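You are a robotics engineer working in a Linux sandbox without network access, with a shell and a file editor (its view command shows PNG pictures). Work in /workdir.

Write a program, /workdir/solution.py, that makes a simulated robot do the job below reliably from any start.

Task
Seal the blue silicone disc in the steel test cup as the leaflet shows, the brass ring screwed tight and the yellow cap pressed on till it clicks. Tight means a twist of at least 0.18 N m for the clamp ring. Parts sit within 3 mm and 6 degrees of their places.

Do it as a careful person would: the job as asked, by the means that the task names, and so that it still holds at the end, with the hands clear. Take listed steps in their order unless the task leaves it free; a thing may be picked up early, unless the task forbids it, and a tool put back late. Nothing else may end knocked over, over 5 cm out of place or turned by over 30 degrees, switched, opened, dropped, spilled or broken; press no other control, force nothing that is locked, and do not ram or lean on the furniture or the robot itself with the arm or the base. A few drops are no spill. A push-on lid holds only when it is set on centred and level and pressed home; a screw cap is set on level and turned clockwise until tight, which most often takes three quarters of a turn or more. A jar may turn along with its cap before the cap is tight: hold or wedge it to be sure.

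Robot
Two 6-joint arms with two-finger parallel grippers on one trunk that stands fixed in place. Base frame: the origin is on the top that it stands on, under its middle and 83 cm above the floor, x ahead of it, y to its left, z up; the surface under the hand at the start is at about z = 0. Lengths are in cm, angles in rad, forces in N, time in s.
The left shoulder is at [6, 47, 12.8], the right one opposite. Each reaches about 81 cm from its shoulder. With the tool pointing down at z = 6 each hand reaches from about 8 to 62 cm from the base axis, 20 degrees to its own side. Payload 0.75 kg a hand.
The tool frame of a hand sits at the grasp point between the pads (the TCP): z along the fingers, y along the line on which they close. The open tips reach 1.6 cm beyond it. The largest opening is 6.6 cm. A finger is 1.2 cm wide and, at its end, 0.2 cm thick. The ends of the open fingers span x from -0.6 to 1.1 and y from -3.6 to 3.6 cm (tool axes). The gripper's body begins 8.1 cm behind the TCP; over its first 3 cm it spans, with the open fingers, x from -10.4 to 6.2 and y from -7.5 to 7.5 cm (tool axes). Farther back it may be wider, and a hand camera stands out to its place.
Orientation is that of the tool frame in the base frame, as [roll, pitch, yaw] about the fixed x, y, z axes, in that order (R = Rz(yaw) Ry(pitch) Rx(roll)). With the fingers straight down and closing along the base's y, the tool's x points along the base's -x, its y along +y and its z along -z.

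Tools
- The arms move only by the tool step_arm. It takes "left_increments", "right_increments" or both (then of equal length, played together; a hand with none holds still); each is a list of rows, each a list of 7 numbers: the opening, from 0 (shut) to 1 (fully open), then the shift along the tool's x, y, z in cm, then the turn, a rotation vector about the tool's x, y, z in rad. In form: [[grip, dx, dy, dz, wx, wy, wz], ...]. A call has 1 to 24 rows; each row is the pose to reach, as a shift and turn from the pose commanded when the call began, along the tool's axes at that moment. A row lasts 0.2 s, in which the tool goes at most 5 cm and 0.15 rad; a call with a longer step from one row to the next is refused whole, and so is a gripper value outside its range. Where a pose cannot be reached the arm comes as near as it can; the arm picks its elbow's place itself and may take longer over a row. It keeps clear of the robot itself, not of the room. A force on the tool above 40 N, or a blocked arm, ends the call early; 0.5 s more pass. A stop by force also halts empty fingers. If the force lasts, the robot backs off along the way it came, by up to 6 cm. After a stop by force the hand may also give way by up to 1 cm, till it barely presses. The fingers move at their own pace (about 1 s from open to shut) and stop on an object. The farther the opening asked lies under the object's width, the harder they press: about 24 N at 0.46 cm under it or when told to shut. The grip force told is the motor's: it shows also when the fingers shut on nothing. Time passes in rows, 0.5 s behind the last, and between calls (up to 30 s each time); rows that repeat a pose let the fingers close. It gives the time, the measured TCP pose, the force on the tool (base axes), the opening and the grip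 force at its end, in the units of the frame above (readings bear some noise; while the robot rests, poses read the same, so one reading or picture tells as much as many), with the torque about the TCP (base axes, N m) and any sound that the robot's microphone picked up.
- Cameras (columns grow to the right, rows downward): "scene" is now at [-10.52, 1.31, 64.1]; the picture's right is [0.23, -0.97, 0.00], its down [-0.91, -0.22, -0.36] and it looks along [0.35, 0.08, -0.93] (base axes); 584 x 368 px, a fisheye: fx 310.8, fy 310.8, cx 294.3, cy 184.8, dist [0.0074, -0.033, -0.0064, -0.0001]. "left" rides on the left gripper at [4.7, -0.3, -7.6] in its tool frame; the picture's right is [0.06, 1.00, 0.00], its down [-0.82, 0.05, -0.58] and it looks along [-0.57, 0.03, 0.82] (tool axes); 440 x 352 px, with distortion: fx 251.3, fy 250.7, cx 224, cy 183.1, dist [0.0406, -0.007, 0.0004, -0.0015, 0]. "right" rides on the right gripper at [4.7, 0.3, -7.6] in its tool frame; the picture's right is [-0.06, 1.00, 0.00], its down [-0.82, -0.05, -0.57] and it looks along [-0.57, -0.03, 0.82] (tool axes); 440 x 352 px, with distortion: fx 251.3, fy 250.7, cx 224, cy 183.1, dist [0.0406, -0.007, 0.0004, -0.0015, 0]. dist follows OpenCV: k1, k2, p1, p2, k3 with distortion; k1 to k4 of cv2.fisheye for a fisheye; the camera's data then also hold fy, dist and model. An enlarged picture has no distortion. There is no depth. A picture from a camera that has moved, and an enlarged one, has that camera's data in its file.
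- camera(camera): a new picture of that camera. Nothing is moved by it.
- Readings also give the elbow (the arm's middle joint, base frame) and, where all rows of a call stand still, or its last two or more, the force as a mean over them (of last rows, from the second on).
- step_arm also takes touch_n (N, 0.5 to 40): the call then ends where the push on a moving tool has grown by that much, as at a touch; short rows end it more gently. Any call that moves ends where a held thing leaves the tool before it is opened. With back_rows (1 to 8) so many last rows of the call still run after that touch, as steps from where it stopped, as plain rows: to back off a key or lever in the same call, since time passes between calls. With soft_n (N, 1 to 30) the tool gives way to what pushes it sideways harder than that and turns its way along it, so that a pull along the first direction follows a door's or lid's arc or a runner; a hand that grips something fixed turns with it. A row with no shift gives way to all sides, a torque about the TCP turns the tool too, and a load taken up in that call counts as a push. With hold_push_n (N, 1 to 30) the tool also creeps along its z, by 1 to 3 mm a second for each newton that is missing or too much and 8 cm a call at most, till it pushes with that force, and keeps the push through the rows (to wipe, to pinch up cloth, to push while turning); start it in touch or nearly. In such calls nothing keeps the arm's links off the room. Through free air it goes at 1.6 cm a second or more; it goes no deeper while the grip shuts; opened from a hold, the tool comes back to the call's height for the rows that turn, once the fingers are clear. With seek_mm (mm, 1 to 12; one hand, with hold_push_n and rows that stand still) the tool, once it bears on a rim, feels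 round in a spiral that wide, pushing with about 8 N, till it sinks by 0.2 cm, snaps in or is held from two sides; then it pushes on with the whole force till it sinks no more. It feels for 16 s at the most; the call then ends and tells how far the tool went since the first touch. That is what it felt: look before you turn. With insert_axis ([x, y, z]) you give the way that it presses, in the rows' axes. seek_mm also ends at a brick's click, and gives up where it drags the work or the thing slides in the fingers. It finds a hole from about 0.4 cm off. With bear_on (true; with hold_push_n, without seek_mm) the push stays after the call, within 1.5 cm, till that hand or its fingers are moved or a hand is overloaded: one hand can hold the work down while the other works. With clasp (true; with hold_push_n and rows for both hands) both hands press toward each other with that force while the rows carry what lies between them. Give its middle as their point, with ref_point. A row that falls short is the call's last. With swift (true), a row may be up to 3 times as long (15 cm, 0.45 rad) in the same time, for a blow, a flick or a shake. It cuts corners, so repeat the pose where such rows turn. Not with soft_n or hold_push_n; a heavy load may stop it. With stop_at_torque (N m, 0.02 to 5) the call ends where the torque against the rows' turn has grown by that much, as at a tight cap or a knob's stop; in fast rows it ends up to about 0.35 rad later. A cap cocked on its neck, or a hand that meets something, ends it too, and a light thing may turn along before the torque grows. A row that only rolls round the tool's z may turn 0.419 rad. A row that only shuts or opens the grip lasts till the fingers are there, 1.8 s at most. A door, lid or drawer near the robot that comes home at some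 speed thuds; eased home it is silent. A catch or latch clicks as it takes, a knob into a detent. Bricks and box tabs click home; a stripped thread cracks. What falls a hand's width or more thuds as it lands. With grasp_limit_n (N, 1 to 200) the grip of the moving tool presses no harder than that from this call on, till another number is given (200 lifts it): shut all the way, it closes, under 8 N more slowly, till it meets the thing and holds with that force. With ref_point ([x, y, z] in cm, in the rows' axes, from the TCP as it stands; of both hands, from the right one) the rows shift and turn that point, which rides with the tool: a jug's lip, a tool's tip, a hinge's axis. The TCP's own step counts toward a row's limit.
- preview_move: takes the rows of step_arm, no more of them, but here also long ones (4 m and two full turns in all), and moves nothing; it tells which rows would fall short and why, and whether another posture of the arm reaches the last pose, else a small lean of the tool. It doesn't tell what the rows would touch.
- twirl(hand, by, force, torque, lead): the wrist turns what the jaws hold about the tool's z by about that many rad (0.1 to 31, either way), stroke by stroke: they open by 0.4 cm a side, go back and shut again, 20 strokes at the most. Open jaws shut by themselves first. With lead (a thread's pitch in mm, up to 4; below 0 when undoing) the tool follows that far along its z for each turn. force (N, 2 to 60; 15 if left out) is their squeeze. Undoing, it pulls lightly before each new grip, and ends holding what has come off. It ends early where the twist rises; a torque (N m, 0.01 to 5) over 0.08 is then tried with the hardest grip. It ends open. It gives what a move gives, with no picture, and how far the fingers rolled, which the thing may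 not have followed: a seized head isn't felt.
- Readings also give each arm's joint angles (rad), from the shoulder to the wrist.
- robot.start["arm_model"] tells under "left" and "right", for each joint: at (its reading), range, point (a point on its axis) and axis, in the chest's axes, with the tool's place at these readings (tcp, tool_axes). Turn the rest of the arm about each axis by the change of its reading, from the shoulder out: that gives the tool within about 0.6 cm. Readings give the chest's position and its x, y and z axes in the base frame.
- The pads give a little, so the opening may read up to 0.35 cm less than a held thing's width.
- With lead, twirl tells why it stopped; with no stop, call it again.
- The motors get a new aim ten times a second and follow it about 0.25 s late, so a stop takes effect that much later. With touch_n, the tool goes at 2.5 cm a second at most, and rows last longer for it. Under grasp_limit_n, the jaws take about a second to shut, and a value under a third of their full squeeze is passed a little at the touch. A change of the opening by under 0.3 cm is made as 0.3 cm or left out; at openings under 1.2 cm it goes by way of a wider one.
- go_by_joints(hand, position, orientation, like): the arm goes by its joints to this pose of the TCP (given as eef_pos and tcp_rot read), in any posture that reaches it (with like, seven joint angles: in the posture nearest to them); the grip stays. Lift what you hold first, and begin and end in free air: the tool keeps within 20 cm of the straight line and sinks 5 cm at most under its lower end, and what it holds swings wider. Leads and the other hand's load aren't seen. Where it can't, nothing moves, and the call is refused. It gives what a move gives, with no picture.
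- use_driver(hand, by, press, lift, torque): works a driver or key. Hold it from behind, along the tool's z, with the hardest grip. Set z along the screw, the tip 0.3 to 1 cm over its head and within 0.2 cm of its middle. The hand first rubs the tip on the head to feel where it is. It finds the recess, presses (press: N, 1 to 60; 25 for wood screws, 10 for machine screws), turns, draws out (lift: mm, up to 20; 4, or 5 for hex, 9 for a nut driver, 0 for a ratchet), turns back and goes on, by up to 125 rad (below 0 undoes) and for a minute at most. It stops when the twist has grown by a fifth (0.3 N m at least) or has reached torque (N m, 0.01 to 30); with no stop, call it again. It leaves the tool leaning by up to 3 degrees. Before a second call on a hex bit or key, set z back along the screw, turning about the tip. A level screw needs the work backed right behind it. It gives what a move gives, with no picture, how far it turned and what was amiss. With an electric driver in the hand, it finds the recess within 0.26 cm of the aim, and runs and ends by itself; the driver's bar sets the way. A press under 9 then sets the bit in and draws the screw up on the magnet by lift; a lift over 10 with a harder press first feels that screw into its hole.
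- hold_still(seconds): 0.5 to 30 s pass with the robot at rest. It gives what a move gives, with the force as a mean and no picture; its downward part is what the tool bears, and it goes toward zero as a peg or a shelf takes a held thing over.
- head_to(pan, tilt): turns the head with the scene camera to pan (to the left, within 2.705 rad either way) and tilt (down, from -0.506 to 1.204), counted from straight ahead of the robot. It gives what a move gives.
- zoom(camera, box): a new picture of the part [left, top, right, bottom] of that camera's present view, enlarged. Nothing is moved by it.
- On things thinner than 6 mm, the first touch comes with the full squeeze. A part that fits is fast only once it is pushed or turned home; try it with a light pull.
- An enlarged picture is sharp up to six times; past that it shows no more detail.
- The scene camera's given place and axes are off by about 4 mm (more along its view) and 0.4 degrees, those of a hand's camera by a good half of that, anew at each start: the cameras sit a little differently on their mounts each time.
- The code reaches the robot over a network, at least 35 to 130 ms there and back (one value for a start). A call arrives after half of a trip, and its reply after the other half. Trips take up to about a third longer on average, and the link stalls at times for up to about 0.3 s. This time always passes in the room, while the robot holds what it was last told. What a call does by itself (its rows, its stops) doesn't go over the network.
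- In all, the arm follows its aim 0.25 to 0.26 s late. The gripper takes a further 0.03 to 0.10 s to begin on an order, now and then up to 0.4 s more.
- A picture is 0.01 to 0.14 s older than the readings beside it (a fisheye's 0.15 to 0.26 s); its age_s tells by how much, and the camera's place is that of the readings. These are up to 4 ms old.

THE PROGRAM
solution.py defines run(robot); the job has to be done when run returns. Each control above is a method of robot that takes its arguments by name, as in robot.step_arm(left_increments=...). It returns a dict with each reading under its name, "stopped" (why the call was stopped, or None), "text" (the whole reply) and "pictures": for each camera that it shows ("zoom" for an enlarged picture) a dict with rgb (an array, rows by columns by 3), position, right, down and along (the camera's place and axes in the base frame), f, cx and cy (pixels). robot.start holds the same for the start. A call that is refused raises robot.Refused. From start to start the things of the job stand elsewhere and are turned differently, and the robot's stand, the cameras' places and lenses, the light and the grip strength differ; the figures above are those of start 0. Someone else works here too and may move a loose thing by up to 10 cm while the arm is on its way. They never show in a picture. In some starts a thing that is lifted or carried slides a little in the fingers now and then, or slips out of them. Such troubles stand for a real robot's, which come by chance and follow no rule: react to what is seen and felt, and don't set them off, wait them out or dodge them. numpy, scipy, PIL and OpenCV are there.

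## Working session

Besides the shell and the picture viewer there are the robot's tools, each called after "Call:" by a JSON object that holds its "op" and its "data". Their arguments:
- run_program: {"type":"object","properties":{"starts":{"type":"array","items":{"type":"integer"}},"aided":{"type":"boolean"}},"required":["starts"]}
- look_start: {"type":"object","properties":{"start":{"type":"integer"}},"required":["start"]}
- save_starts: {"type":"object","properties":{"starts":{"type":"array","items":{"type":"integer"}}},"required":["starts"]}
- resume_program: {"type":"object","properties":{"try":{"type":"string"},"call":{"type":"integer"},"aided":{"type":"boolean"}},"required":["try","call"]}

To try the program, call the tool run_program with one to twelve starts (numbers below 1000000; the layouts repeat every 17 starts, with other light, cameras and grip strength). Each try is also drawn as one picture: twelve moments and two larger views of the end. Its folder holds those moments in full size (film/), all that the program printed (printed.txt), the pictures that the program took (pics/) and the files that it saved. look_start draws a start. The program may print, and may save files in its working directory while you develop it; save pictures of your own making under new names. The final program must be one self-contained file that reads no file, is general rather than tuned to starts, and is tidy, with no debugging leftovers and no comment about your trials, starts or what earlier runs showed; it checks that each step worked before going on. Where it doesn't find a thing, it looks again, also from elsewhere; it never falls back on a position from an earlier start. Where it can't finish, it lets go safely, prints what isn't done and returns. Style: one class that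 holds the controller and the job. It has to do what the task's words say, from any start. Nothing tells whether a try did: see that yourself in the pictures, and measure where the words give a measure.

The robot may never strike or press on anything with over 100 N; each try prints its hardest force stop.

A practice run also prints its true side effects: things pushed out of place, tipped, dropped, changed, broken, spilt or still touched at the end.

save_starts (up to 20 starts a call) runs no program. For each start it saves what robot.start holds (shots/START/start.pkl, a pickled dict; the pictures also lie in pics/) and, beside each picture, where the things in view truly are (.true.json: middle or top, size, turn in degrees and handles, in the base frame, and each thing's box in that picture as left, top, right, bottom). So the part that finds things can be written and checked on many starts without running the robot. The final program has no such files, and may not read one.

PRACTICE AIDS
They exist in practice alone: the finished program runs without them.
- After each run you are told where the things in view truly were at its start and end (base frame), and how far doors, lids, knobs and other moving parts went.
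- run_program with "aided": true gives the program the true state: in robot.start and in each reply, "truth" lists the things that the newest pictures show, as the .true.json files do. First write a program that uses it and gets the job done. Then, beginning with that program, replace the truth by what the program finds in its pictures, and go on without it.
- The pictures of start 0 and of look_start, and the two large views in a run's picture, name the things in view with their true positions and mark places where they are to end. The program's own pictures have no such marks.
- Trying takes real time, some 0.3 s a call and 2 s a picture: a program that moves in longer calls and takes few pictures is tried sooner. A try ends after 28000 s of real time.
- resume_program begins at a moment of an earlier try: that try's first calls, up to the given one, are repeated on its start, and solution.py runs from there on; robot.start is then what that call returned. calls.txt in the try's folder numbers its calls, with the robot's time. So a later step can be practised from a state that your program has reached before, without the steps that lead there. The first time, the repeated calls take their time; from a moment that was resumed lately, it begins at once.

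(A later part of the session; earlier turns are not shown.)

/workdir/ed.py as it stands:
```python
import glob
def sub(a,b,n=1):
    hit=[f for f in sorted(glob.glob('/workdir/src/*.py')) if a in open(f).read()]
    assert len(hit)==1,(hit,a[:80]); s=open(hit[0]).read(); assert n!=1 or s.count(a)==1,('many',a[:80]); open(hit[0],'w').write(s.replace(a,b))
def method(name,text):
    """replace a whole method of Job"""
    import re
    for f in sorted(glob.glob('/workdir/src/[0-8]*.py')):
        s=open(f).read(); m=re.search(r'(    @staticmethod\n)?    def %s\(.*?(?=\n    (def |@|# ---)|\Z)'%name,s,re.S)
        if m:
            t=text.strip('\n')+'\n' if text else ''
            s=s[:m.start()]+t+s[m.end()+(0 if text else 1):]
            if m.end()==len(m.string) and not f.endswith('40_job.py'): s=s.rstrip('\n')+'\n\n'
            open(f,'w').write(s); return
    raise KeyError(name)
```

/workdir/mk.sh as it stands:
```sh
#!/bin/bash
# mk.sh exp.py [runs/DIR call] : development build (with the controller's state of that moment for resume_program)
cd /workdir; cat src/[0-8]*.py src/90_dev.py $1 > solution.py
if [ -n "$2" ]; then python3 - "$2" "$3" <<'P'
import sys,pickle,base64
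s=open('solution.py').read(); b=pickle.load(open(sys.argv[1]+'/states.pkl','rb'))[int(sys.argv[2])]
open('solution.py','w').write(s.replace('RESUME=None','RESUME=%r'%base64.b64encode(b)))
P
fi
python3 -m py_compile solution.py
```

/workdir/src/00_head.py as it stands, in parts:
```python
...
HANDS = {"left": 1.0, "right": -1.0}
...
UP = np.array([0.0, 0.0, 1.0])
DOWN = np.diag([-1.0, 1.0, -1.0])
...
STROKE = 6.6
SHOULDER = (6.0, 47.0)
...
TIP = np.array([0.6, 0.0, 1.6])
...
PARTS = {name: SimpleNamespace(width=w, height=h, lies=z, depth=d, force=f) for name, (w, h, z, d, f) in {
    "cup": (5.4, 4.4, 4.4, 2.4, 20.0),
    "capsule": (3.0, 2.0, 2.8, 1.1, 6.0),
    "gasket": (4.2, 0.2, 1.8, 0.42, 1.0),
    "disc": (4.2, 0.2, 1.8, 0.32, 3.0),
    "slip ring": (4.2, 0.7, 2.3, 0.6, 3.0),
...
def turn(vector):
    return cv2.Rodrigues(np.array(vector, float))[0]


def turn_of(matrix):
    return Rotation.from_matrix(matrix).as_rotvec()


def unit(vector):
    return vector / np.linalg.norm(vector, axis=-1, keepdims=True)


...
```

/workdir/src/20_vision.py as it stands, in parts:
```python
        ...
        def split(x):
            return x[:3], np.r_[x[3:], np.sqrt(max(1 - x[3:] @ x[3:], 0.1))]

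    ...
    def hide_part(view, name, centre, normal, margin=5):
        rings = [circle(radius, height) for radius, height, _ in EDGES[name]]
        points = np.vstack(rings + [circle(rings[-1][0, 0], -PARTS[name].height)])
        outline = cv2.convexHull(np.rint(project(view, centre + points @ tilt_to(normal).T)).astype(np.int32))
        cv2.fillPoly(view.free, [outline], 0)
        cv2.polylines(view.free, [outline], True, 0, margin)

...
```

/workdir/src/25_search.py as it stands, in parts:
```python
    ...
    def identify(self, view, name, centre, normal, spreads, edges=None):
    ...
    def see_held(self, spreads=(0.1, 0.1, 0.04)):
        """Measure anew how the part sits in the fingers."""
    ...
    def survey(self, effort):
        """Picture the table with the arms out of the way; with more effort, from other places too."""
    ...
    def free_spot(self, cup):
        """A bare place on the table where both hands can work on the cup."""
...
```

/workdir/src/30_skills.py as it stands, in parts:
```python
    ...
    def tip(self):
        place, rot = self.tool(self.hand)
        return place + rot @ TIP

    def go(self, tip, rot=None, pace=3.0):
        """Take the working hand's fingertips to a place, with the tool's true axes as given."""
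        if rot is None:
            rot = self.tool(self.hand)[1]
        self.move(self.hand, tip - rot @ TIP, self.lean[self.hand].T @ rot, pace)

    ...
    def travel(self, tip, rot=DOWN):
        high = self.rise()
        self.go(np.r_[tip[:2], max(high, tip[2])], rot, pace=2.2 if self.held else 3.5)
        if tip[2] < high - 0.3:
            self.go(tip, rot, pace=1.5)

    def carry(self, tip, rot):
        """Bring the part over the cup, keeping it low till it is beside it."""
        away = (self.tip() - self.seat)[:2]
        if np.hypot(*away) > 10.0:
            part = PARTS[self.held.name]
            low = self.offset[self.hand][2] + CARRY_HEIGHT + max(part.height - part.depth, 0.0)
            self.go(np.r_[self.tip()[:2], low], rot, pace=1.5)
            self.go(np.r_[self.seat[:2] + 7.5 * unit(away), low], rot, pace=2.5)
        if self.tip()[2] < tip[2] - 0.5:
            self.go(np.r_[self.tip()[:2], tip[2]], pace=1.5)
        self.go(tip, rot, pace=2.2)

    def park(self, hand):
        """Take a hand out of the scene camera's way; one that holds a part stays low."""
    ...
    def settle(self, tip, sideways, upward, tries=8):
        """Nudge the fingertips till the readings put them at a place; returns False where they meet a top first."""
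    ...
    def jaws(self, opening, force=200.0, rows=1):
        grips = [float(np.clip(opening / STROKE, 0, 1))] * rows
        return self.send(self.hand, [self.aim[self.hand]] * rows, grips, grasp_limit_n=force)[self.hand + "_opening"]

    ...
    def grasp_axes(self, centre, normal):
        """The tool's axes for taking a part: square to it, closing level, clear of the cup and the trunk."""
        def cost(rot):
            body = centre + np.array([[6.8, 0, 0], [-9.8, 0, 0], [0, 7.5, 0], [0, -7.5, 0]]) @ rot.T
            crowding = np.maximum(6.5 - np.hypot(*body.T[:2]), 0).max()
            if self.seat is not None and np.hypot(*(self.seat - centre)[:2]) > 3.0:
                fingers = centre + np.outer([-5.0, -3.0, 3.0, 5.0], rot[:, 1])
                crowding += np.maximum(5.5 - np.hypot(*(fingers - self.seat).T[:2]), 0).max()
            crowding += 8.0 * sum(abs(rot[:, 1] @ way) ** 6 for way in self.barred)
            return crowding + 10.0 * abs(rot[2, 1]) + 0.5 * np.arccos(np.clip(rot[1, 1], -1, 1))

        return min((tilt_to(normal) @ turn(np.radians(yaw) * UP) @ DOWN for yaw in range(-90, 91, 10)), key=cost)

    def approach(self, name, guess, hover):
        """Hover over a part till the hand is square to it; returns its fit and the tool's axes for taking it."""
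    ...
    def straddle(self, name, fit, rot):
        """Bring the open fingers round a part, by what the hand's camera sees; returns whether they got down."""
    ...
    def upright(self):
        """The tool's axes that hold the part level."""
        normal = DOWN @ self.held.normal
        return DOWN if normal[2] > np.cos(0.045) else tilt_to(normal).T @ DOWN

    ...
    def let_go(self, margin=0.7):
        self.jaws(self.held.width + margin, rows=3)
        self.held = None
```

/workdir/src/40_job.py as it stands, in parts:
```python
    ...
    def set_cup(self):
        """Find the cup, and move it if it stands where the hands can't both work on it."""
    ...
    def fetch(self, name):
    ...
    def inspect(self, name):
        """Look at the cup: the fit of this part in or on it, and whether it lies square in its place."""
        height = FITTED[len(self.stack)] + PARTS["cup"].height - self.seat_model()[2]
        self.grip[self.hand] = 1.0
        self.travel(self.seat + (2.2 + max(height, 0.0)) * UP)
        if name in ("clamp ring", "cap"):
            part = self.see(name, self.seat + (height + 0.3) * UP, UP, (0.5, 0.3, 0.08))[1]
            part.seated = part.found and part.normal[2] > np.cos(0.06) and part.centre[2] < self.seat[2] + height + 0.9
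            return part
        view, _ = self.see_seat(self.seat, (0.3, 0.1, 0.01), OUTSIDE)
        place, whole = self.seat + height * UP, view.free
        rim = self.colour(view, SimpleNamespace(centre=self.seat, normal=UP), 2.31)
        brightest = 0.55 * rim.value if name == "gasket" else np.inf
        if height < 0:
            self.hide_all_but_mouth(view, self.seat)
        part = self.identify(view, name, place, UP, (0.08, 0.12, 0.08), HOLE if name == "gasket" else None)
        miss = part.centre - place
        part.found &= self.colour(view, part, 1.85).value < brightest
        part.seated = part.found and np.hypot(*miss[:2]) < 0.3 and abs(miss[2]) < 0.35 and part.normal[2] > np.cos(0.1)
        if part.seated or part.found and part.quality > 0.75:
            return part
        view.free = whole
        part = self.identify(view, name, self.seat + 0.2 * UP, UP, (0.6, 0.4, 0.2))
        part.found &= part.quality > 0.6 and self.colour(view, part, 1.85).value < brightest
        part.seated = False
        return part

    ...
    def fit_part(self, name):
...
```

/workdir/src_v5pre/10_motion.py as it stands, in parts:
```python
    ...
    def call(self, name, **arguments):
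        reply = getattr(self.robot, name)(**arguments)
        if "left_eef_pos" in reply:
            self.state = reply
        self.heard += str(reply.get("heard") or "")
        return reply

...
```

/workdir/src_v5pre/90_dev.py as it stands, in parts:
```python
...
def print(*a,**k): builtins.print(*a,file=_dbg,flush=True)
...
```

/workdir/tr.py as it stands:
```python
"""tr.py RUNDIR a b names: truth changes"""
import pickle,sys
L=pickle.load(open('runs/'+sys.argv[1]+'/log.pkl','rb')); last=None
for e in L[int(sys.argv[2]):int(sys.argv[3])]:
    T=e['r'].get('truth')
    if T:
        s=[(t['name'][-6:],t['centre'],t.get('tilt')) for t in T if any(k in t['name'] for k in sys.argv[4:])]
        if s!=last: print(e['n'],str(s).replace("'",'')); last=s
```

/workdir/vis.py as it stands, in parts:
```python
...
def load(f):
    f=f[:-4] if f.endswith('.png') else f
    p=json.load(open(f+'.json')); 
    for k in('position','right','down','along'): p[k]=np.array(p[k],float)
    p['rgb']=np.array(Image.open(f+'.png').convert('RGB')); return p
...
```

Call:
{"op": "resume_program", "data": {"try": "059_start85", "call": 155, "aided": true}}

```text
start 85: the program ran to its end; ended at 224 s after 2 calls; force stops 0; side effects: none; picture: runs/060_start85/film.png
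truly, at the start (base frame, cm): test cup middle [2.5, -23.5, 2.2], turned -140.0 degrees; desiccant capsule middle [29.5, 14.4, 1.8], turned -78.0 degrees; flat gasket middle [22.2, 12.9, 1.7], turned -78.0 degrees; silicone disc middle [23.8, 5.1, 1.7], turned -78.0 degrees; flat gasket middle [31.1, 6.6, 1.7], turned -78.0 degrees; slip ring middle [21.6, -14.4, 2.0], turned -89.0 degrees; clamp ring middle [38.6, -27.2, 1.2], turned -127.0 degrees; dust cap middle [11.1, 6.5, 0.6], turned -108.0 degrees; sealed pad case middle [32.2, -42.5, 1.6], turned -86.0 degrees; rubber strip middle [35.0, 60.0, 1.9], turned 180.0 degrees; sealed button tin middle [23.5, -42.5, 1.7], turned -97.0 degrees; parts board middle [27.0, -42.5, 0.4], turned -90.0 degrees; wiring chart middle [65.0, 42.7, 17.6], turned 180.0 degrees; parts board middle [35.0, 60.5, 0.8], turned 180.0 degrees; strip fixture middle [54.0, 58.8, 3.7], turned 180.0 degrees; table sign middle [54.0, 28.0, 5.5], turned -174.0 degrees
truly, at the end (base frame, cm): test cup middle [17.6, -4.8, 2.2], turned -140.0 degrees; flat gasket middle [22.2, 12.9, 1.7], turned -78.0 degrees; silicone disc middle [17.6, -4.8, 3.6], turned -80.0 degrees; flat gasket middle [17.6, -4.8, 3.4], turned -79.0 degrees; slip ring middle [21.6, -14.4, 2.0], turned -89.0 degrees; clamp ring middle [38.6, -27.2, 1.2], turned -127.0 degrees; dust cap middle [11.1, 6.5, 0.6], turned -108.0 degrees; parts board middle [24.6, -18.3, 0.9], turned -89.0 degrees; parts board middle [25.9, 9.6, 0.9], turned -78.0 degrees; sealed button tin middle [23.5, -42.5, 1.7], turned -97.0 degrees; parts board middle [27.0, -42.5, 0.4], turned -90.0 degrees; sealed pad case middle [32.2, -42.5, 1.6], turned -86.0 degrees; sixth island drawer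 middle [8.2, -16.0, -17.1], slid to 0.0 (shut 0.0, open 36.0)
truly, parts that move: sixth island drawer slides from 0 (shut) to 360 (open) mm: 0 at the start, 0 to 0 on the way, 0 at the end
[('flat gasket', [22.2, 12.9, 1.7], -78.0, 0), ('silicone disc', [17.6, -4.8, 3.6], -80.0, 0), ('flat gasket', [17.6, -4.8, 3.4], -79.0, 0)]
```

```bash
cd /workdir && cat > x1.py <<'E'
def main(j):
    DZ=np.random.default_rng().uniform(0.7,1.6); t=j.tip()
    j.go(t+DZ*UP,pace=0.5); j.settle(t+DZ*UP,0.02,0.1)
    v,h=j.see_held(); j.hide_part(v,'disc',h.centre,h.normal); c=j.identify(v,'cup',j.seat,UP,(0.15,0.06,0.008))
    builtins.print('DROP',(h.centre-c.centre).round(2))
    j.let_go()
E
./mk.sh x1.py runs/059_start85 155
```

```text
(no output)
```

Call:
{"op": "resume_program", "data": {"try": "059_start85", "call": 155}}

```text
start 85: the program ran to its end; ended at 238 s after 11 calls; force stops 0; side effects: none; picture: runs/061_start85/film.png
truly, at the start (base frame, cm): test cup middle [2.5, -23.5, 2.2], turned -140.0 degrees; desiccant capsule middle [29.5, 14.4, 1.8], turned -78.0 degrees; flat gasket middle [22.2, 12.9, 1.7], turned -78.0 degrees; silicone disc middle [23.8, 5.1, 1.7], turned -78.0 degrees; flat gasket middle [31.1, 6.6, 1.7], turned -78.0 degrees; slip ring middle [21.6, -14.4, 2.0], turned -89.0 degrees; clamp ring middle [38.6, -27.2, 1.2], turned -127.0 degrees; dust cap middle [11.1, 6.5, 0.6], turned -108.0 degrees; sealed pad case middle [32.2, -42.5, 1.6], turned -86.0 degrees; rubber strip middle [35.0, 60.0, 1.9], turned 180.0 degrees; sealed button tin middle [23.5, -42.5, 1.7], turned -97.0 degrees; parts board middle [27.0, -42.5, 0.4], turned -90.0 degrees; wiring chart middle [65.0, 42.7, 17.6], turned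 180.0 degrees; parts board middle [35.0, 60.5, 0.8], turned 180.0 degrees; strip fixture middle [54.0, 58.8, 3.7], turned 180.0 degrees; table sign middle [54.0, 28.0, 5.5], turned -174.0 degrees
truly, at the end (base frame, cm): test cup middle [17.6, -4.8, 2.2], turned -140.0 degrees; desiccant capsule middle [17.7, -4.9, 2.0], turned -74.0 degrees; flat gasket middle [22.2, 12.9, 1.7], turned -78.0 degrees; silicone disc middle [17.6, -4.8, 3.6], turned -79.0 degrees; flat gasket middle [17.6, -4.8, 3.4], turned -79.0 degrees; slip ring middle [21.6, -14.4, 2.0], turned -89.0 degrees; clamp ring middle [38.6, -27.2, 1.2], turned -127.0 degrees; dust cap middle [11.1, 6.5, 0.6], turned -108.0 degrees; parts board middle [24.6, -18.3, 0.9], turned -89.0 degrees; parts board middle [25.9, 9.6, 0.9], turned -78.0 degrees; sealed button tin middle [23.5, -42.5, 1.7], turned -97.0 degrees; parts board middle [27.0, -42.5, 0.4], turned -90.0 degrees; sealed pad case middle [32.2, -42.5, 1.6], turned -86.0 degrees; sixth island drawer middle [8.2, -16.0, -17.1], slid to 0.0 (shut 0.0, open 36.0)
truly, parts that move: sixth island drawer slides from 0 (shut) to 360 (open) mm: 0 at the start, 0 to 0 on the way, 0 at the end
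DROP [-0.05  0.03  1.57]
```

Call:
{"op": "resume_program", "data": {"try": "059_start85", "call": 155}}

```text
start 85: the program ran to its end; ended at 238 s after 11 calls; force stops 0; side effects: none; picture: runs/062_start85/film.png
truly, at the start (base frame, cm): test cup middle [2.5, -23.5, 2.2], turned -140.0 degrees; desiccant capsule middle [29.5, 14.4, 1.8], turned -78.0 degrees; flat gasket middle [22.2, 12.9, 1.7], turned -78.0 degrees; silicone disc middle [23.8, 5.1, 1.7], turned -78.0 degrees; flat gasket middle [31.1, 6.6, 1.7], turned -78.0 degrees; slip ring middle [21.6, -14.4, 2.0], turned -89.0 degrees; clamp ring middle [38.6, -27.2, 1.2], turned -127.0 degrees; dust cap middle [11.1, 6.5, 0.6], turned -108.0 degrees; sealed pad case middle [32.2, -42.5, 1.6], turned -86.0 degrees; rubber strip middle [35.0, 60.0, 1.9], turned 180.0 degrees; sealed button tin middle [23.5, -42.5, 1.7], turned -97.0 degrees; parts board middle [27.0, -42.5, 0.4], turned -90.0 degrees; wiring chart middle [65.0, 42.7, 17.6], turned 180.0 degrees; parts board middle [35.0, 60.5, 0.8], turned 180.0 degrees; strip fixture middle [54.0, 58.8, 3.7], turned 180.0 degrees; table sign middle [54.0, 28.0, 5.5], turned -174.0 degrees
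truly, at the end (base frame, cm): test cup middle [17.6, -4.8, 2.2], turned -140.0 degrees; desiccant capsule middle [17.7, -4.9, 2.0], turned -74.0 degrees; flat gasket middle [22.2, 12.9, 1.7], turned -78.0 degrees; silicone disc middle [17.6, -4.9, 3.6], turned -79.0 degrees; flat gasket middle [17.6, -4.8, 3.4], turned -79.0 degrees; slip ring middle [21.6, -14.4, 2.0], turned -89.0 degrees; clamp ring middle [38.6, -27.2, 1.2], turned -127.0 degrees; dust cap middle [11.1, 6.5, 0.6], turned -108.0 degrees; parts board middle [24.6, -18.3, 0.9], turned -89.0 degrees; parts board middle [25.9, 9.6, 0.9], turned -78.0 degrees; sealed button tin middle [23.5, -42.5, 1.7], turned -97.0 degrees; parts board middle [27.0, -42.5, 0.4], turned -90.0 degrees; sealed pad case middle [32.2, -42.5, 1.6], turned -86.0 degrees; sixth island drawer middle [8.2, -16.0, -17.1], slid to 0.0 (shut 0.0, open 36.0)
truly, parts that move: sixth island drawer slides from 0 (shut) to 360 (open) mm: 0 at the start, 0 to 0 on the way, 0 at the end
DROP [ 0.02 -0.19  2.12]
```

Call:
{"op": "resume_program", "data": {"try": "059_start85", "call": 155}}

```text
start 85: the program ran to its end; ended at 228 s after 4 calls; force stops 0; side effects: none; picture: runs/063_start85/film.png
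truly, at the start (base frame, cm): test cup middle [2.5, -23.5, 2.2], turned -140.0 degrees; desiccant capsule middle [29.5, 14.4, 1.8], turned -78.0 degrees; flat gasket middle [22.2, 12.9, 1.7], turned -78.0 degrees; silicone disc middle [23.8, 5.1, 1.7], turned -78.0 degrees; flat gasket middle [31.1, 6.6, 1.7], turned -78.0 degrees; slip ring middle [21.6, -14.4, 2.0], turned -89.0 degrees; clamp ring middle [38.6, -27.2, 1.2], turned -127.0 degrees; dust cap middle [11.1, 6.5, 0.6], turned -108.0 degrees; sealed pad case middle [32.2, -42.5, 1.6], turned -86.0 degrees; rubber strip middle [35.0, 60.0, 1.9], turned 180.0 degrees; sealed button tin middle [23.5, -42.5, 1.7], turned -97.0 degrees; parts board middle [27.0, -42.5, 0.4], turned -90.0 degrees; wiring chart middle [65.0, 42.7, 17.6], turned 180.0 degrees; parts board middle [35.0, 60.5, 0.8], turned 180.0 degrees; strip fixture middle [54.0, 58.8, 3.7], turned 180.0 degrees; table sign middle [54.0, 28.0, 5.5], turned -174.0 degrees
truly, at the end (base frame, cm): test cup middle [17.6, -4.8, 2.2], turned -140.0 degrees; desiccant capsule middle [17.7, -4.9, 2.0], turned -74.0 degrees; flat gasket middle [22.2, 12.9, 1.7], turned -78.0 degrees; silicone disc middle [17.6, -4.8, 3.6], turned -80.0 degrees; flat gasket middle [17.6, -4.8, 3.4], turned -79.0 degrees; slip ring middle [21.6, -14.4, 2.0], turned -89.0 degrees; clamp ring middle [38.6, -27.2, 1.2], turned -127.0 degrees; dust cap middle [11.1, 6.5, 0.6], turned -108.0 degrees; parts board middle [24.6, -18.3, 0.9], turned -89.0 degrees; parts board middle [25.9, 9.6, 0.9], turned -78.0 degrees; sealed button tin middle [23.5, -42.5, 1.7], turned -97.0 degrees; parts board middle [27.0, -42.5, 0.4], turned -90.0 degrees; sealed pad case middle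 [32.2, -42.5, 1.6], turned -86.0 degrees; sixth island drawer middle [8.2, -16.0, -17.1], slid to 0.0 (shut 0.0, open 36.0)
truly, parts that move: sixth island drawer slides from 0 (shut) to 360 (open) mm: 0 at the start, 0 to 0 on the way, 0 at the end
DROP [-0.01  0.03  1.77]
```

Call:
{"op": "resume_program", "data": {"try": "059_start85", "call": 155}}

```text
start 85: the program ran to its end; ended at 238 s after 11 calls; force stops 0; side effects: none; picture: runs/064_start85/film.png
truly, at the start (base frame, cm): test cup middle [2.5, -23.5, 2.2], turned -140.0 degrees; desiccant capsule middle [29.5, 14.4, 1.8], turned -78.0 degrees; flat gasket middle [22.2, 12.9, 1.7], turned -78.0 degrees; silicone disc middle [23.8, 5.1, 1.7], turned -78.0 degrees; flat gasket middle [31.1, 6.6, 1.7], turned -78.0 degrees; slip ring middle [21.6, -14.4, 2.0], turned -89.0 degrees; clamp ring middle [38.6, -27.2, 1.2], turned -127.0 degrees; dust cap middle [11.1, 6.5, 0.6], turned -108.0 degrees; sealed pad case middle [32.2, -42.5, 1.6], turned -86.0 degrees; rubber strip middle [35.0, 60.0, 1.9], turned 180.0 degrees; sealed button tin middle [23.5, -42.5, 1.7], turned -97.0 degrees; parts board middle [27.0, -42.5, 0.4], turned -90.0 degrees; wiring chart middle [65.0, 42.7, 17.6], turned 180.0 degrees; parts board middle [35.0, 60.5, 0.8], turned 180.0 degrees; strip fixture middle [54.0, 58.8, 3.7], turned 180.0 degrees; table sign middle [54.0, 28.0, 5.5], turned -174.0 degrees
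truly, at the end (base frame, cm): test cup middle [17.6, -4.8, 2.2], turned -140.0 degrees; desiccant capsule middle [17.7, -4.9, 2.0], turned -74.0 degrees; flat gasket middle [22.2, 12.9, 1.7], turned -78.0 degrees; silicone disc middle [17.6, -4.9, 3.6], turned -80.0 degrees; flat gasket middle [17.6, -4.8, 3.4], turned -79.0 degrees; slip ring middle [21.6, -14.4, 2.0], turned -89.0 degrees; clamp ring middle [38.6, -27.2, 1.2], turned -127.0 degrees; dust cap middle [11.1, 6.5, 0.6], turned -108.0 degrees; parts board middle [24.6, -18.3, 0.9], turned -89.0 degrees; parts board middle [25.9, 9.6, 0.9], turned -78.0 degrees; sealed button tin middle [23.5, -42.5, 1.7], turned -97.0 degrees; parts board middle [27.0, -42.5, 0.4], turned -90.0 degrees; sealed pad case middle [32.2, -42.5, 1.6], turned -86.0 degrees; sixth island drawer middle [8.2, -16.0, -17.1], slid to 0.0 (shut 0.0, open 36.0)
truly, parts that move: sixth island drawer slides from 0 (shut) to 360 (open) mm: 0 at the start, 0 to 0 on the way, 0 at the end
DROP [-0.01 -0.04  1.5 ]
```

```bash
cd /workdir && python3 tr.py 059_start86 415 1020 cap\ x "dust" | head -30; awk '$1>=418 && $1<=500 || /SETBACK the cap/' runs/059_start86/dbg.txt | cut -c1-150 | head -50
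```

```text
415 [(st cap, [14.8, -29.0, 1.0], 11)]
419 [(st cap, [7.7, -31.2, 0.6], 0)]
418 608s clamp ring OK q0.81 s1.00 tool [0.25 0.22 2.41] tilt [-0.1 -0. ] at [22.84 -5.16  5.74] d [-0.16  0.1  -0.03]
418 ===== cap
418 FIND cap [ 14.7  -29.39   1.6 ]
421 614s cap NO q0.12 s1.00 tool [-1.01 -0.88  3.65] tilt [-1.1 -4.7] at [ 15.6  -30.21   1.66] d [ 0.98 -0.97  0.13]
421 614s cap NO q0.12 s0.78 tool [-1.94  3.11  2.6 ] tilt [-3.5 -7.1] at [ 16.52 -26.21   2.66] d [1.9  3.03 1.13]
SETBACK the cap is not where it was seen @421
428 FIND cap [  7.56 -31.29   1.6 ]
431 640s cap OK q0.69 s1.00 tool [-0.14 -0.47  4.23] tilt [-0.5 -0. ] at [  7.7  -31.51   1.19] d [ 0.21 -0.38 -0.33]
431 640s cap OK q0.68 s1.00 tool [-0.14 -0.47  4.23] tilt [-0.5 -0. ] at [  7.7  -31.51   1.2 ] d [ 0.21 -0.38 -0.33]
433 654s cap OK q0.73 s1.00 tool [-0.25 -0.39  2.83] tilt [-0.5 -0.1] at [  7.68 -31.54   1.21] d [-0.01 -0.03  0.02]
435 656s cap OK q0.72 s1.00 tool [-0.25 -0.38  2.8 ] tilt [-0.5 -0.1] at [  7.68 -31.53   1.22] d [-0.    0.01  0.  ]
445 668s cap OK q0.76 s0.93 tool [ 0.51 -2.79  2.35] tilt [-0.5  0. ] at [  7.62 -31.58   1.18] d [-0.06 -0.05 -0.03]
454 680s cap OK q0.76 s0.95 tool [ 0.54 -2.71  2.25] tilt [-0.6 -0.1] at [  7.6  -31.53   1.16] d [-0.02  0.06 -0.02]
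463 691s cap OK q0.74 s0.91 tool [ 0.32 -2.83  2.26] tilt [-0.6 -0.2] at [  7.63 -31.55   1.19] d [ 0.02 -0.02  0.02]
472 703s cap OK q0.78 s0.85 tool [ 0.31 -2.93  2.28] tilt [-0.5 -0.2] at [  7.62 -31.57   1.15] d [-0.01 -0.02 -0.04]
473  jaws 0.0 8.0 -> 0.0 15.5
475 710s cap NO q0.02 s0.78 tool [ 0.36 -0.01  2.51] tilt [-0.4 -0.4] at [  7.68 -28.26   5.09] d [-0.04 -0.02 -0.02]
475 710s cap NO q0.04 s0.86 tool [ 1.14 -0.66  2.49] tilt [1.9 2.9] at [  6.9  -28.9    5.16] d [-0.82 -0.66  0.04]
479 718s cap OK q0.67 s1.00 tool [-0.32 -0.12  5.69] tilt [-0.5 -0. ] at [  7.72 -31.52   1.24] d [0.11 0.05 0.1 ]
479 718s cap OK q0.66 s1.00 tool [-0.32 -0.12  5.7 ] tilt [-0.4  0. ] at [  7.72 -31.52   1.24] d [0.11 0.05 0.09]
481 730s cap OK q0.68 s1.00 tool [-0.04  0.21  4.87] tilt [-0.5 -0. ] at [  7.73 -31.55   1.22] d [ 0.   -0.03 -0.03]
481 730s cap OK q0.68 s1.00 tool [-0.04  0.21  4.87] tilt [-0.5  0. ] at [  7.73 -31.55   1.22] d [ 0.01 -0.03 -0.03]
483 735s cap OK q0.69 s1.00 tool [-0.13  0.29  3.91] tilt [-0.4  0. ] at [  7.72 -31.53   1.22] d [-0.01  0.01  0.01]
483 735s cap OK q0.68 s1.00 tool [-0.13  0.29  3.91] tilt [-0.4 -0. ] at [  7.72 -31.53   1.22] d [-0.01  0.01  0.01]
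493 751s cap OK q0.84 s0.84 tool [ 0.64 -3.39  3.56] tilt [-0.7 -0.1] at [  7.62 -31.54   1.2 ] d [-0.1  -0.   -0.03]
SETBACK the cap is not where it was seen @575
SETBACK the cap is not where it was seen @585
SETBACK the cap is not where it was seen @595
SETBACK the cap is not where it was seen @645
SETBACK the cap is not where it was seen @694
SETBACK the cap is not where it was seen @751
SETBACK the cap is not between the fingers @818
SETBACK the cap is not where it was seen @867
SETBACK the cap is not where it was seen @916
SETBACK the cap is not where it was seen @966
SETBACK the cap is not where it was seen @1016
```

```bash
cd /workdir && python3 - <<'E'
import pickle,numpy as np
L=pickle.load(open('runs/059_start86/log.pkl','rb'))
m=L[0]['r']['arm_model']['right']; print(np.round(m['range'],2).tolist()); print(np.round(m['point'],1).tolist())
for e in L[429:447]+L[479:486]:
    r=e['r']
    if 'right_eef_pos' in r: print(e['n'],len(e['kw'].get('right_increments',[])),r['right_eef_pos'],np.round(r['right_tcp_rot'],2),r['right_joint angles'],r['right_force'],np.round(L[e['n']+1]['cmd']['right'][0],1))
print(L[436]['r']['text'][:600])
E
```

```text
[[-3.05, 3.05], [-1.82, 1.22], [0.0, 0.0], [0.03, 3.11], [-3.05, 3.05], [-1.83, 2.2], [-3.05, 3.05]]
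[[6.0, -47.0, -4.8], [6.0, -47.0, 0.0], [6.0, -47.0, 0.0], [14.0, -32.4, 25.7], [23.3, -15.4, 30.4], [28.0, -6.8, 32.7], [27.9, -7.0, 22.2]]
429 13 [8.24, -30.94, 9.4] [-3.14  0.01  3.14] [1.44, -0.574, 0.0, 2.552, -0.007, 1.166, 1.44] [2.0, 2.6, -0.7] [  8.  -30.9   9.5]
430 6 [8.13, -31.06, 7.03] [-3.14 -0.01 -3.14] [1.431, -0.527, 0.0, 2.611, 0.007, 1.065, 1.421] [-0.3, 0.0, -1.1] [  7.9 -31.1   7.2]
432 6 [8.05, -31.16, 5.64] [-3.14 -0.01  3.14] [1.424, -0.494, 0.0, 2.644, 0.017, 0.998, 1.414] [-2.7, -0.3, 3.8] [  8.1 -31.5   4.5]
434 6 [8.05, -31.17, 5.62] [-3.14 -0.01  3.14] [1.422, -0.492, 0.0, 2.644, 0.017, 0.998, 1.414] [-2.4, -0.1, 3.1] [  8.2 -31.8   2.8]
436 11 [8.05, -31.18, 5.61] [-3.13 -0.01  3.14] [1.422, -0.492, 0.0, 2.646, 0.017, 0.998, 1.414] [-1.5, 0.0, 3.1] [  8.2 -32.9   0.5]
437 4 [9.13, -27.9, 4.38] [-3.04 -0.03  3.11] [1.389, -0.253, 0.0, 2.513, 0.023, 0.983, 1.403] [1.0, 5.6, -1.9] [  9.1 -29.4  -0.7]
438 4 [8.88, -28.17, 4.97] [-3.08 -0.03  3.13] [1.401, -0.305, 0.0, 2.532, 0.019, 0.983, 1.403] [1.7, 3.5, -1.9] [  9.  -29.3   0.1]
439 4 [8.86, -28.58, 5.07] [-3.07 -0.02  3.12] [1.401, -0.321, 0.0, 2.543, 0.017, 0.991, 1.407] [0.9, 0.2, -4.3] [  9.  -29.4   0.2]
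440 4 [8.79, -28.37, 4.96] [-3.07 -0.03  3.13] [1.403, -0.307, 0.0, 2.534, 0.021, 0.99, 1.398] [-0.7, -0.2, -3.4] [  8.9 -29.2   0.1]
441 4 [8.84, -28.35, 4.93] [-3.07 -0.03  3.13] [1.4, -0.307, 0.0, 2.536, 0.023, 0.988, 1.4] [0.5, -0.5, -3.9] [  9.  -29.2   0.1]
442 4 [8.82, -28.46, 4.91] [-3.07 -0.02  3.13] [1.403, -0.312, 0.0, 2.541, 0.017, 0.986, 1.407] [2.2, -1.0, -5.1] [  8.9 -29.3   0.2]
443 4 [8.78, -28.48, 4.89] [-3.07 -0.03  3.13] [1.405, -0.312, 0.0, 2.541, 0.021, 0.986, 1.407] [-0.1, 0.1, -4.0] [  8.9 -29.4   0.2]
444 4 [8.83, -28.57, 4.93] [-3.07 -0.02  3.13] [1.403, -0.314, 0.0, 2.543, 0.017, 0.988, 1.405] [1.8, 0.0, -3.2] [  8.9 -29.4   0.2]
446 4 [8.64, -28.37, 4.85] [-3.07 -0.03  3.14] [1.412, -0.307, 0.0, 2.538, 0.021, 0.984, 1.403] [0.0, 0.7, -3.6] [  8.8 -29.3   0.1]
480 8 [8.29, -31.65, 7.69] [-3.12 -0.01 -3.14] [1.412, -0.548, 0.0, 2.599, 0.01, 1.117, 1.405] [0.5, 0.4, -2.8] [  8.4 -32.7   2.9]
482 8 [8.22, -31.75, 6.73] [-3.12 -0.02  3.14] [1.408, -0.531, 0.0, 2.625, 0.016, 1.073, 1.403] [2.2, 0.7, -4.4] [  8.4 -32.8   2.1]
484 14 [8.29, -32.12, 7.01] [-3.1  -0.02 -3.13] [1.408, -0.538, 0.0, 2.618, 0.009, 1.105, 1.396] [0.6, 0.4, 3.0] [  8.4 -32.9   0.5]
485 5 [8.86, -27.27, 3.28] [-2.92 -0.05 -3.13] [1.415, -0.115, 0.0, 2.44, 0.012, 1.038, 1.391] [0.4, 5.9, -3.2] [  9.2 -28.   -2.8]
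time: 656.7
left_eef_pos: [21.84, 35.25, 25.1]
left_tcp_rot: [-3.117, 0.0, -3.14]
left_force: [0.2, 1.0, 0.3]
left_wrist_torque: [0.0, -0.02, -0.01]
left_opening: 6.61
left_finger_force: 0.1
left_joint angles: [0.616, -0.541, 0.0, 1.995, 0.021, 1.674, 0.62]
left_elbow: [-2.39, 52.99, 41.59]
right_eef_pos: [8.05, -31.18, 5.61]
right_tcp_rot: [-3.134, -0.014, 3.14]
right_force: [-1.5, 0.0, 3.1]
right_wrist_torque: [-0.1, -0.01, -0.05]
right_opening: 5.78
right_finger_force: 0.1
right_joint angles: [1.422, -0.492, 0.0, 2.646, 0.017, 0.998, 1.414]
right_elbow: [4.71, -55.91, 42.1]
right hand out o
```

```bash
cd /workdir && python3 - <<'E'
import pickle,numpy as np,glob,re
L=pickle.load(open('runs/059_start86/log.pkl','rb'))
for n in (432,436,437): print(L[n]['r']['text'].split('right_elbow')[1][20:520],'\n', [k for k in L[n]['r'] if 'left' not in k and 'right' not in k])
# where do caps / rings / cups get moved to, how near a shoulder
for f in sorted(glob.glob('runs/05[3-9]_start*/log.pkl')):
    L=pickle.load(open(f,'rb')); P={}
    for e in L:
        for t in e['r'].get('truth') or []:
            if t['name'] in('dust cap','clamp ring','test cup') and t['centre'][2]<2.3:
                d=np.hypot(t['centre'][0]-6,abs(t['centre'][1])-47)
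                if d<20 or d>50: P[t['name']]=(round(d,1),t['centre']) if t['name']!='test cup' or d<20 else None
    P={k:v for k,v in P.items() if v}
    far=[e['n'] for e in L if 'out o' in e['r'].get('text','')]
    if P or far: print(f[5:16],P,len(far),far[:5])
E
```

```text
1]
right hand out of reach, approached as far as the arm can: row 2 (row 2: the arm would meet the robot's body; short by 0.6 cm and 0.0 rad)
right joints allow a turn about the tool's z of: [0.524, -2.269]
chest position: [-0.01, -0.0, 12.8]
chest axes: [[1.0, 0.0, 0.0], [0.0, 1.0, 0.0], [0.0, 0.0, 1.0]]
head pan, tilt: [-0.002, 1.199] 
 ['stopped', 'text', 'time', 'chest position', 'chest axes', 'head pan, tilt', 'truth']
1]
right hand out of reach, approached as far as the arm can: row 1 (row 1: the arm would meet the robot's body; short by 0.9 cm and 0.035 rad)
right joints allow a turn about the tool's z of: [0.524, -2.269]
chest position: [-0.01, -0.0, 12.8]
chest axes: [[1.0, 0.0, 0.0], [0.0, 1.0, 0.0], [0.0, 0.0, 1.0]]
head pan, tilt: [-0.002, 1.199] 
 ['stopped', 'text', 'time', 'chest position', 'chest axes', 'head pan, tilt', 'truth']
3]
right joints allow a turn about the tool's z of: [1.571, -4.363]
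chest position: [-0.01, -0.0, 12.8]
chest axes: [[1.0, 0.0, 0.0], [0.0, 1.0, 0.0], [0.0, 0.0, 1.0]]
head pan, tilt: [-0.002, 1.199] 
 ['stopped', 'text', 'time', 'chest position', 'chest axes', 'head pan, tilt', 'truth']
053_start35 {'dust cap': (np.float64(19.9), [14.8, -29.1, 1.6])} 0 []
054_start58 {'dust cap': (np.float64(17.2), [11.3, -30.6, 0.6])} 0 []
055_start58 {'dust cap': (np.float64(17.8), [11.7, -30.1, 1.2])} 0 []
058_start75 {'dust cap': (np.float64(17.2), [11.5, -30.7, 1.1])} 0 []
058_start81 {'dust cap': (np.float64(17.6), [9.1, -29.7, 0.6])} 0 []
059_start86 {'dust cap': (np.float64(15.9), [7.7, -31.2, 0.6])} 119 [432, 434, 436, 484, 530]
059_start92 {'dust cap': (np.float64(17.3), [11.2, -30.5, 1.1])} 0 []
```

```bash
cd /workdir && cat > x2.py <<'E'
def main(j):
    h='right'; p0,R0=j.aim[h]; first=True
    for az in (90,20):
      u=np.array([np.cos(np.radians(az)),np.sin(np.radians(az)),0]); side=np.cross(UP,u)
      for yaw in (0,45,90):
        s=''
        for lean in (-20,0,10,20,30):
            best=None
            for r in (18,17,16,15,14,13,12,11,10):
                R=turn(side*np.radians(lean))@turn(UP*np.radians(az-yaw))@DOWN
                tip=np.array([6,-47,0.3])+r*u; p=tip-R@TIP
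                rows=[[1.0,*map(float,R0.T@(q-p0)),*map(float,turn_of(R0.T@R))] for q in (p+8*UP+4*u,p)]
                t=j.robot.preview_move(right_increments=rows)['text']
                if first: builtins.print(t[:300]); first=False
                if 'short' in t.split('\n')[0] and 'no row' not in t or 'would meet' in t or 'out of reach' in t: break
                best=r
            s+=' %d:%s'%(lean,best)
        builtins.print('az',az,'yaw',yaw,s)
    builtins.print(t[:400])
E
./mk.sh x2.py runs/059_start86 429
```

```text
(no output)
```

Call:
{"op": "resume_program", "data": {"try": "059_start86", "call": 429}}

```text
start 86: the program ran to its end; ended at 654 s after 155 calls; force stops 0; side effects: none; picture: runs/065_start86/film.png
truly, at the start (base frame, cm): test cup middle [22.9, -5.2, 2.2], turned -177.0 degrees; desiccant capsule middle [30.1, 24.3, 1.8], turned -97.0 degrees; flat gasket middle [22.6, 25.2, 1.7], turned -97.0 degrees; silicone disc middle [21.6, 17.3, 1.7], turned -97.0 degrees; flat gasket middle [29.1, 16.4, 1.7], turned -97.0 degrees; slip ring middle [21.5, -15.6, 2.0], turned -97.0 degrees; clamp ring middle [27.8, -20.3, 2.0], turned -98.0 degrees; dust cap middle [14.8, -29.0, 1.0], turned -149.0 degrees; parts board middle [25.1, 20.9, 0.9], turned -97.0 degrees; parts board middle [24.0, -19.9, 0.9], turned -97.0 degrees; table sign middle [54.0, 28.0, 5.5], turned -174.0 degrees; leaflet middle [67.3, -6.1, 13.3], turned -102.0 degrees; sealed button tin middle [23.5, -42.5, 1.7], turned -97.0 degrees; sealed pad case middle [32.2, -42.5, 1.6], turned -86.0 degrees; parts board middle [27.0, -42.5, 0.4], turned -90.0 degrees; wiring chart middle [65.0, 42.8, 17.6], turned -180.0 degrees
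truly, at the end (base frame, cm): test cup middle [23.0, -4.9, 2.2], turned 149.0 degrees; desiccant capsule middle [23.0, -4.8, 2.0], turned -134.0 degrees; silicone disc middle [23.0, -4.8, 3.6], turned -96.0 degrees; flat gasket middle [23.0, -4.8, 3.4], turned -138.0 degrees; clamp ring middle [23.0, -4.9, 4.6], turned -140.0 degrees; dust cap middle [7.7, -31.2, 0.6], turned -124.0 degrees; sealed button tin middle [23.5, -42.5, 1.7], turned -97.0 degrees; parts board middle [24.0, -19.9, 0.9], turned -97.0 degrees; parts board middle [27.0, -42.5, 0.4], turned -90.0 degrees; sealed pad case middle [32.2, -42.5, 1.6], turned -86.0 degrees; parts board middle [25.0, 21.0, 0.9], turned -97.0 degrees; sixth island drawer middle [8.2, -16.0, -17.1], slid to 0.0 (shut 0.0, open 36.0); rubber strip middle [35.0, 60.0, 1.9], turned -180.0 degrees; parts board middle [35.0, 60.5, 0.8], turned -180.0 degrees; table sign middle [54.0, 28.0, 5.5], turned -174.0 degrees; seventh island drawer middle [8.2, -62.0, -17.1], slid to 0.0 (shut 0.0, open 36.0)
truly, parts that move: sixth island drawer slides from 0 (shut) to 360 (open) mm: 0 at the start, 0 to 0 on the way, 0 at the end; seventh island drawer slides from 0 (shut) to 360 (open) mm: 0 at the start, 0 to 0 on the way, 0 at the end
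right hand would fall short: row 2 (row 2: the arm would meet the robot's body; short by 1.7 cm and 0.0 rad; no clear posture reaches the last pose from here; it does with the tool turned by [-0.192, -0.175, -0.07] rad about the base axes)
az 90 yaw 0  -20:None 0:13 10:12 20:11 30:10
az 90 yaw 45  -20:None 0:15 10:14 20:13 30:12
az 90 yaw 90  -20:None 0:17 10:16 20:14 30:13
az 20 yaw 0  -20:None 0:13 10:13 20:13 30:13
az 20 yaw 45  -20:None 0:16 10:15 20:13 30:12
az 20 yaw 90  -20:None 0:17 10:16 20:15 30:14
right hand would fall short: row 2 (row 2: the arm would meet the robot's body; short by 1.8 cm and 0.0 rad; no clear posture reaches the last pose from here)
```

```bash
cd /workdir && cat > e2.py <<'E'
from ed import *
sub('''        """The tool's axes for taking a part: square to it, closing level, clear of the cup and the trunk."""
''','''        """The tool's axes for taking a part: square to it, closing level, clear of the cup and the robot."""
        shoulder = np.array(SHOULDER) * [1, HANDS[self.hand]] - centre[:2]

''')
sub('''            if self.seat is not None and np.hypot(*(self.seat - centre)[:2]) > 3.0:
''','''            width = 3.0 * np.arccos(np.clip(rot[:2, 0] @ unit(shoulder), -1, 1))
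            crowding += 2.0 * max(14.5 + width - np.hypot(*shoulder), 0)
            if self.seat is not None and np.hypot(*(self.seat - centre)[:2]) > 3.0:
''')
sub('''self.go(np.r_[self.tip()[:2], low], rot, pace=1.5)''','''self.go(np.r_[self.tip()[:2], low], pace=1.5)''')
sub('''        part.seated = part.found and np.hypot(*miss[:2]) < 0.3 and abs(miss[2]) < 0.35 and part.normal[2] > np.cos(0.1)
''','''        part.seated = (part.found and (part.quality > 0.62 or name == "capsule")
                       and np.hypot(*miss[:2]) < 0.3 and abs(miss[2]) < 0.35 and part.normal[2] > np.cos(0.1))
''')
E
python3 e2.py; cat > x3.py <<'E'
def main(j):
    j.tries=0; j.fit_part('cap'); j.park('right')
E
./mk.sh x3.py runs/059_start86 421
```

```text
(no output)
```

Call:
{"op": "resume_program", "data": {"try": "059_start86", "call": 421, "aided": true}}

```text
start 86: the program ran to its end; ended at 709 s after 53 calls; force stops 0; side effects: none; picture: runs/066_start86/film.png
truly, at the start (base frame, cm): test cup middle [22.9, -5.2, 2.2], turned -177.0 degrees; desiccant capsule middle [30.1, 24.3, 1.8], turned -97.0 degrees; flat gasket middle [22.6, 25.2, 1.7], turned -97.0 degrees; silicone disc middle [21.6, 17.3, 1.7], turned -97.0 degrees; flat gasket middle [29.1, 16.4, 1.7], turned -97.0 degrees; slip ring middle [21.5, -15.6, 2.0], turned -97.0 degrees; clamp ring middle [27.8, -20.3, 2.0], turned -98.0 degrees; dust cap middle [14.8, -29.0, 1.0], turned -149.0 degrees; parts board middle [25.1, 20.9, 0.9], turned -97.0 degrees; parts board middle [24.0, -19.9, 0.9], turned -97.0 degrees; table sign middle [54.0, 28.0, 5.5], turned -174.0 degrees; leaflet middle [67.3, -6.1, 13.3], turned -102.0 degrees; sealed button tin middle [23.5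, -42.5, 1.7], turned -97.0 degrees; sealed pad case middle [32.2, -42.5, 1.6], turned -86.0 degrees; parts board middle [27.0, -42.5, 0.4], turned -90.0 degrees; wiring chart middle [65.0, 42.8, 17.6], turned -180.0 degrees
truly, at the end (base frame, cm): test cup middle [23.0, -4.8, 2.2], turned 149.0 degrees; desiccant capsule middle [23.0, -4.8, 2.0], turned -134.0 degrees; flat gasket middle [23.0, -4.8, 3.4], turned -137.0 degrees; clamp ring middle [23.0, -4.8, 4.6], turned -140.0 degrees; dust cap middle [23.0, -4.8, 5.6], turned 171.0 degrees; sealed button tin middle [23.5, -42.5, 1.7], turned -97.0 degrees; parts board middle [27.0, -42.5, 0.4], turned -90.0 degrees; sealed pad case middle [32.2, -42.5, 1.6], turned -86.0 degrees; parts board middle [25.0, 21.0, 0.9], turned -97.0 degrees; parts board middle [24.0, -19.9, 0.9], turned -97.0 degrees; rubber strip middle [35.0, 60.0, 1.9], turned -180.0 degrees; parts board middle [35.0, 60.5, 0.8], turned -180.0 degrees; table sign middle [54.0, 28.0, 5.5], turned -174.0 degrees
truly, parts that move: sixth island drawer slides from 0 (shut) to 360 (open) mm: 0 at the start, 0 to 0 on the way, 0 at the end; seventh island drawer slides from 0 (shut) to 360 (open) mm: 0 at the start, 0 to 0 on the way, 0 at the end
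```

```bash
cd /workdir && cat > x4.py <<'E'
N=25
def main(j):
    rng=np.random.default_rng()
    j.set_cup(); j.tiles=[]; j.survey(0)
    spot=j.free_spot(np.array([5.,-30,4.4])); 
    for _ in range(4):
        try: j.fetch('gasket'); break
        except RuntimeError: j.tiles=[]; j.held=None; j.jaws(STROKE)
    g=np.r_[spot[:2],0.25]+j.offset[j.hand]
    j.travel(g+0.3*UP,j.upright()); j.let_go()
    j.fetch('disc')
    def T(n,near=None):
        A=[t for t in j.state['truth'] if n in t['name']]
        if not A: return None
        t=min(A,key=lambda t:np.hypot(*(np.array(t['centre'])[:2]-spot[:2]))); return np.r_[t['centre'],t['tilt']]
    j.travel(g+1.0*UP,j.upright()); j.call('camera',camera=j.hand)
    j.go(j.tip()+np.r_[(T('gasket')-T('disc'))[:2],-0.3]); j.let_go()
    PARTS['disc'].depth=0.14
    fit,rot=j.approach('disc',j.tip()-0.4*UP,2.5); j.straddle('disc',fit,rot)
    grip=j.tip(); off=grip[:2]-T('disc')[:2]; out=[]; j.quiet=1
    for k in range(N):
        j.jaws(0.0,5.0,rows=3)
        h=rng.choice([0.8,1.25,2.5,4.0]); tilt=rng.choice([0,0,0.07]); a=rng.uniform(0,6.3)
        j.go(j.tip()+np.r_[(T('gasket')-T('disc'))[:2],h],turn(tilt*np.array([np.cos(a),np.sin(a),0]))@rot,pace=1.5)
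        d,g0=T('disc'),T('gasket')
        j.jaws(5.2,rows=1); d1,g1=T('disc'),T('gasket')
        ok=d1 is not None and g1 is not None and abs(d1[2]-0.3)<.11 and abs(g1[2]-.1)<.05 and np.hypot(*(g1-g0)[:2])<.6 and np.hypot(*(d1-g0)[:2])<.9
        print('DROP',round(d[2]-.3,1),d[3],round(g0[2],1),np.hypot(*(d-g0)[:2]).round(1),ok,d1,g1)
        out.append(d[2]>.7 and g0[2]<.2)
        if not ok: builtins.print('EVENT',k,d,g0,d1,g1); break
        if d[2]<.7: grip[2]-=.03
        if g0[2]>.2: grip[2]+=.04
        goal=np.r_[d1[:2]+off,grip[2]]
        j.go(goal+.1*UP,rot,pace=1.5); j.settle(goal,0.15,0.04,tries=4)
    builtins.print('drops',len(out),'valid',sum(out))
E
./mk.sh x4.py
```

```text
(no output)
```

Call:
{"op": "run_program", "data": {"starts": [89], "aided": true}}

```text
start 89: the program crashed; ended at 124 s after 91 calls; force stops 0; side effects: none; picture: runs/067_start89/film.png
truly, at the start (base frame, cm): test cup middle [24.9, 4.6, 2.2], turned -5.0 degrees; desiccant capsule middle [28.3, 28.8, 1.8], turned -68.0 degrees; flat gasket middle [21.4, 26.1, 1.7], turned -68.0 degrees; silicone disc middle [24.3, 18.6, 1.7], turned -68.0 degrees; flat gasket middle [31.3, 21.4, 1.7], turned -68.0 degrees; slip ring middle [14.8, -14.3, 2.0], turned -99.0 degrees; clamp ring middle [39.9, -28.8, 1.2], turned 58.0 degrees; dust cap middle [15.0, 2.3, 0.6], turned 91.0 degrees; parts board middle [25.6, 23.5, 0.9], turned -68.0 degrees; parts board middle [17.2, -18.7, 0.9], turned -99.0 degrees; table sign middle [54.0, 28.0, 5.5], turned -174.0 degrees; leaflet middle [67.1, -8.5, 13.3], turned -104.0 degrees; sealed pad case middle [32.2, -42.5, 1.6], turned -86.0 degrees; sealed button tin middle [23.5, -42.5, 1.7], turned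 -97.0 degrees; parts board middle [27.0, -42.5, 0.4], turned -90.0 degrees
truly, at the end (base frame, cm): test cup middle [24.9, 4.6, 2.2], turned -5.0 degrees; desiccant capsule middle [28.3, 28.8, 1.8], turned -68.0 degrees; flat gasket middle [21.4, 26.1, 1.7], turned -68.0 degrees; silicone disc middle [21.6, -4.2, 0.3], turned -71.0 degrees; flat gasket middle [21.5, -4.0, 0.1], turned -69.0 degrees; slip ring middle [14.8, -14.3, 2.0], turned -99.0 degrees; clamp ring middle [39.9, -28.8, 1.2], turned 58.0 degrees; dust cap middle [15.0, 2.3, 0.6], turned 91.0 degrees; parts board middle [17.2, -18.7, 0.9], turned -99.0 degrees; sealed button tin middle [23.5, -42.5, 1.7], turned -97.0 degrees; parts board middle [27.0, -42.5, 0.4], turned -90.0 degrees; sealed pad case middle [32.2, -42.5, 1.6], turned -86.0 degrees; parts board middle [25.6, 23.5, 0.9], turned -68.0 degrees; sixth island drawer middle [8.2, -16.0, -17.1], slid to 0.0 (shut 0.0, open 36.0); leaflet middle [67.1, -8.5, 13.3], turned -104.0 degrees
truly, parts that move: sixth island drawer slides from 0 (shut) to 360 (open) mm: 0 at the start, 0 to 0 on the way, 0 at the end
Traceback (most recent call last):
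  File "solution.py", line 1280, in run
    try: main(j)
         ~~~~^^^
  File "solution.py", line 1306, in main
    j.go(j.tip()+np.r_[(T('gasket')-T('disc'))[:2],h],turn(tilt*np.array([np.cos(a),np.sin(a),0]))@rot,pace=1.5)
    ~~~~^^^^^^^^^^^^^^^^^^^^^^^^^^^^^^^^^^^^^^^^^^^^^^^^^^^^^^^^^^^^^^^^^^^^^^^^^^^^^^^^^^^^^^^^^^^^^^^^^^^^^^^^
  File "solution.py", line 695, in go
    self.move(self.hand, tip - rot @ TIP, self.lean[self.hand].T @ rot, pace)
    ~~~~~~~~~^^^^^^^^^^^^^^^^^^^^^^^^^^^^^^^^^^^^^^^^^^^^^^^^^^^^^^^^^^^^^^^^
  File "solution.py", line 259, in move
    raise RuntimeError(stopped)
RuntimeError: stopped in row 4 (left hand): the held thing left the tool; the commanded pose is now the measured one
```

```bash
cd /workdir; grep DROP runs/067_start89/dbg.txt | cut -c1-100
```

```text
DROP 3.4 0.0 0.1 0.1 True [21.6 -4.1  0.3  0. ] [21.5 -4.   0.1  0. ]
```

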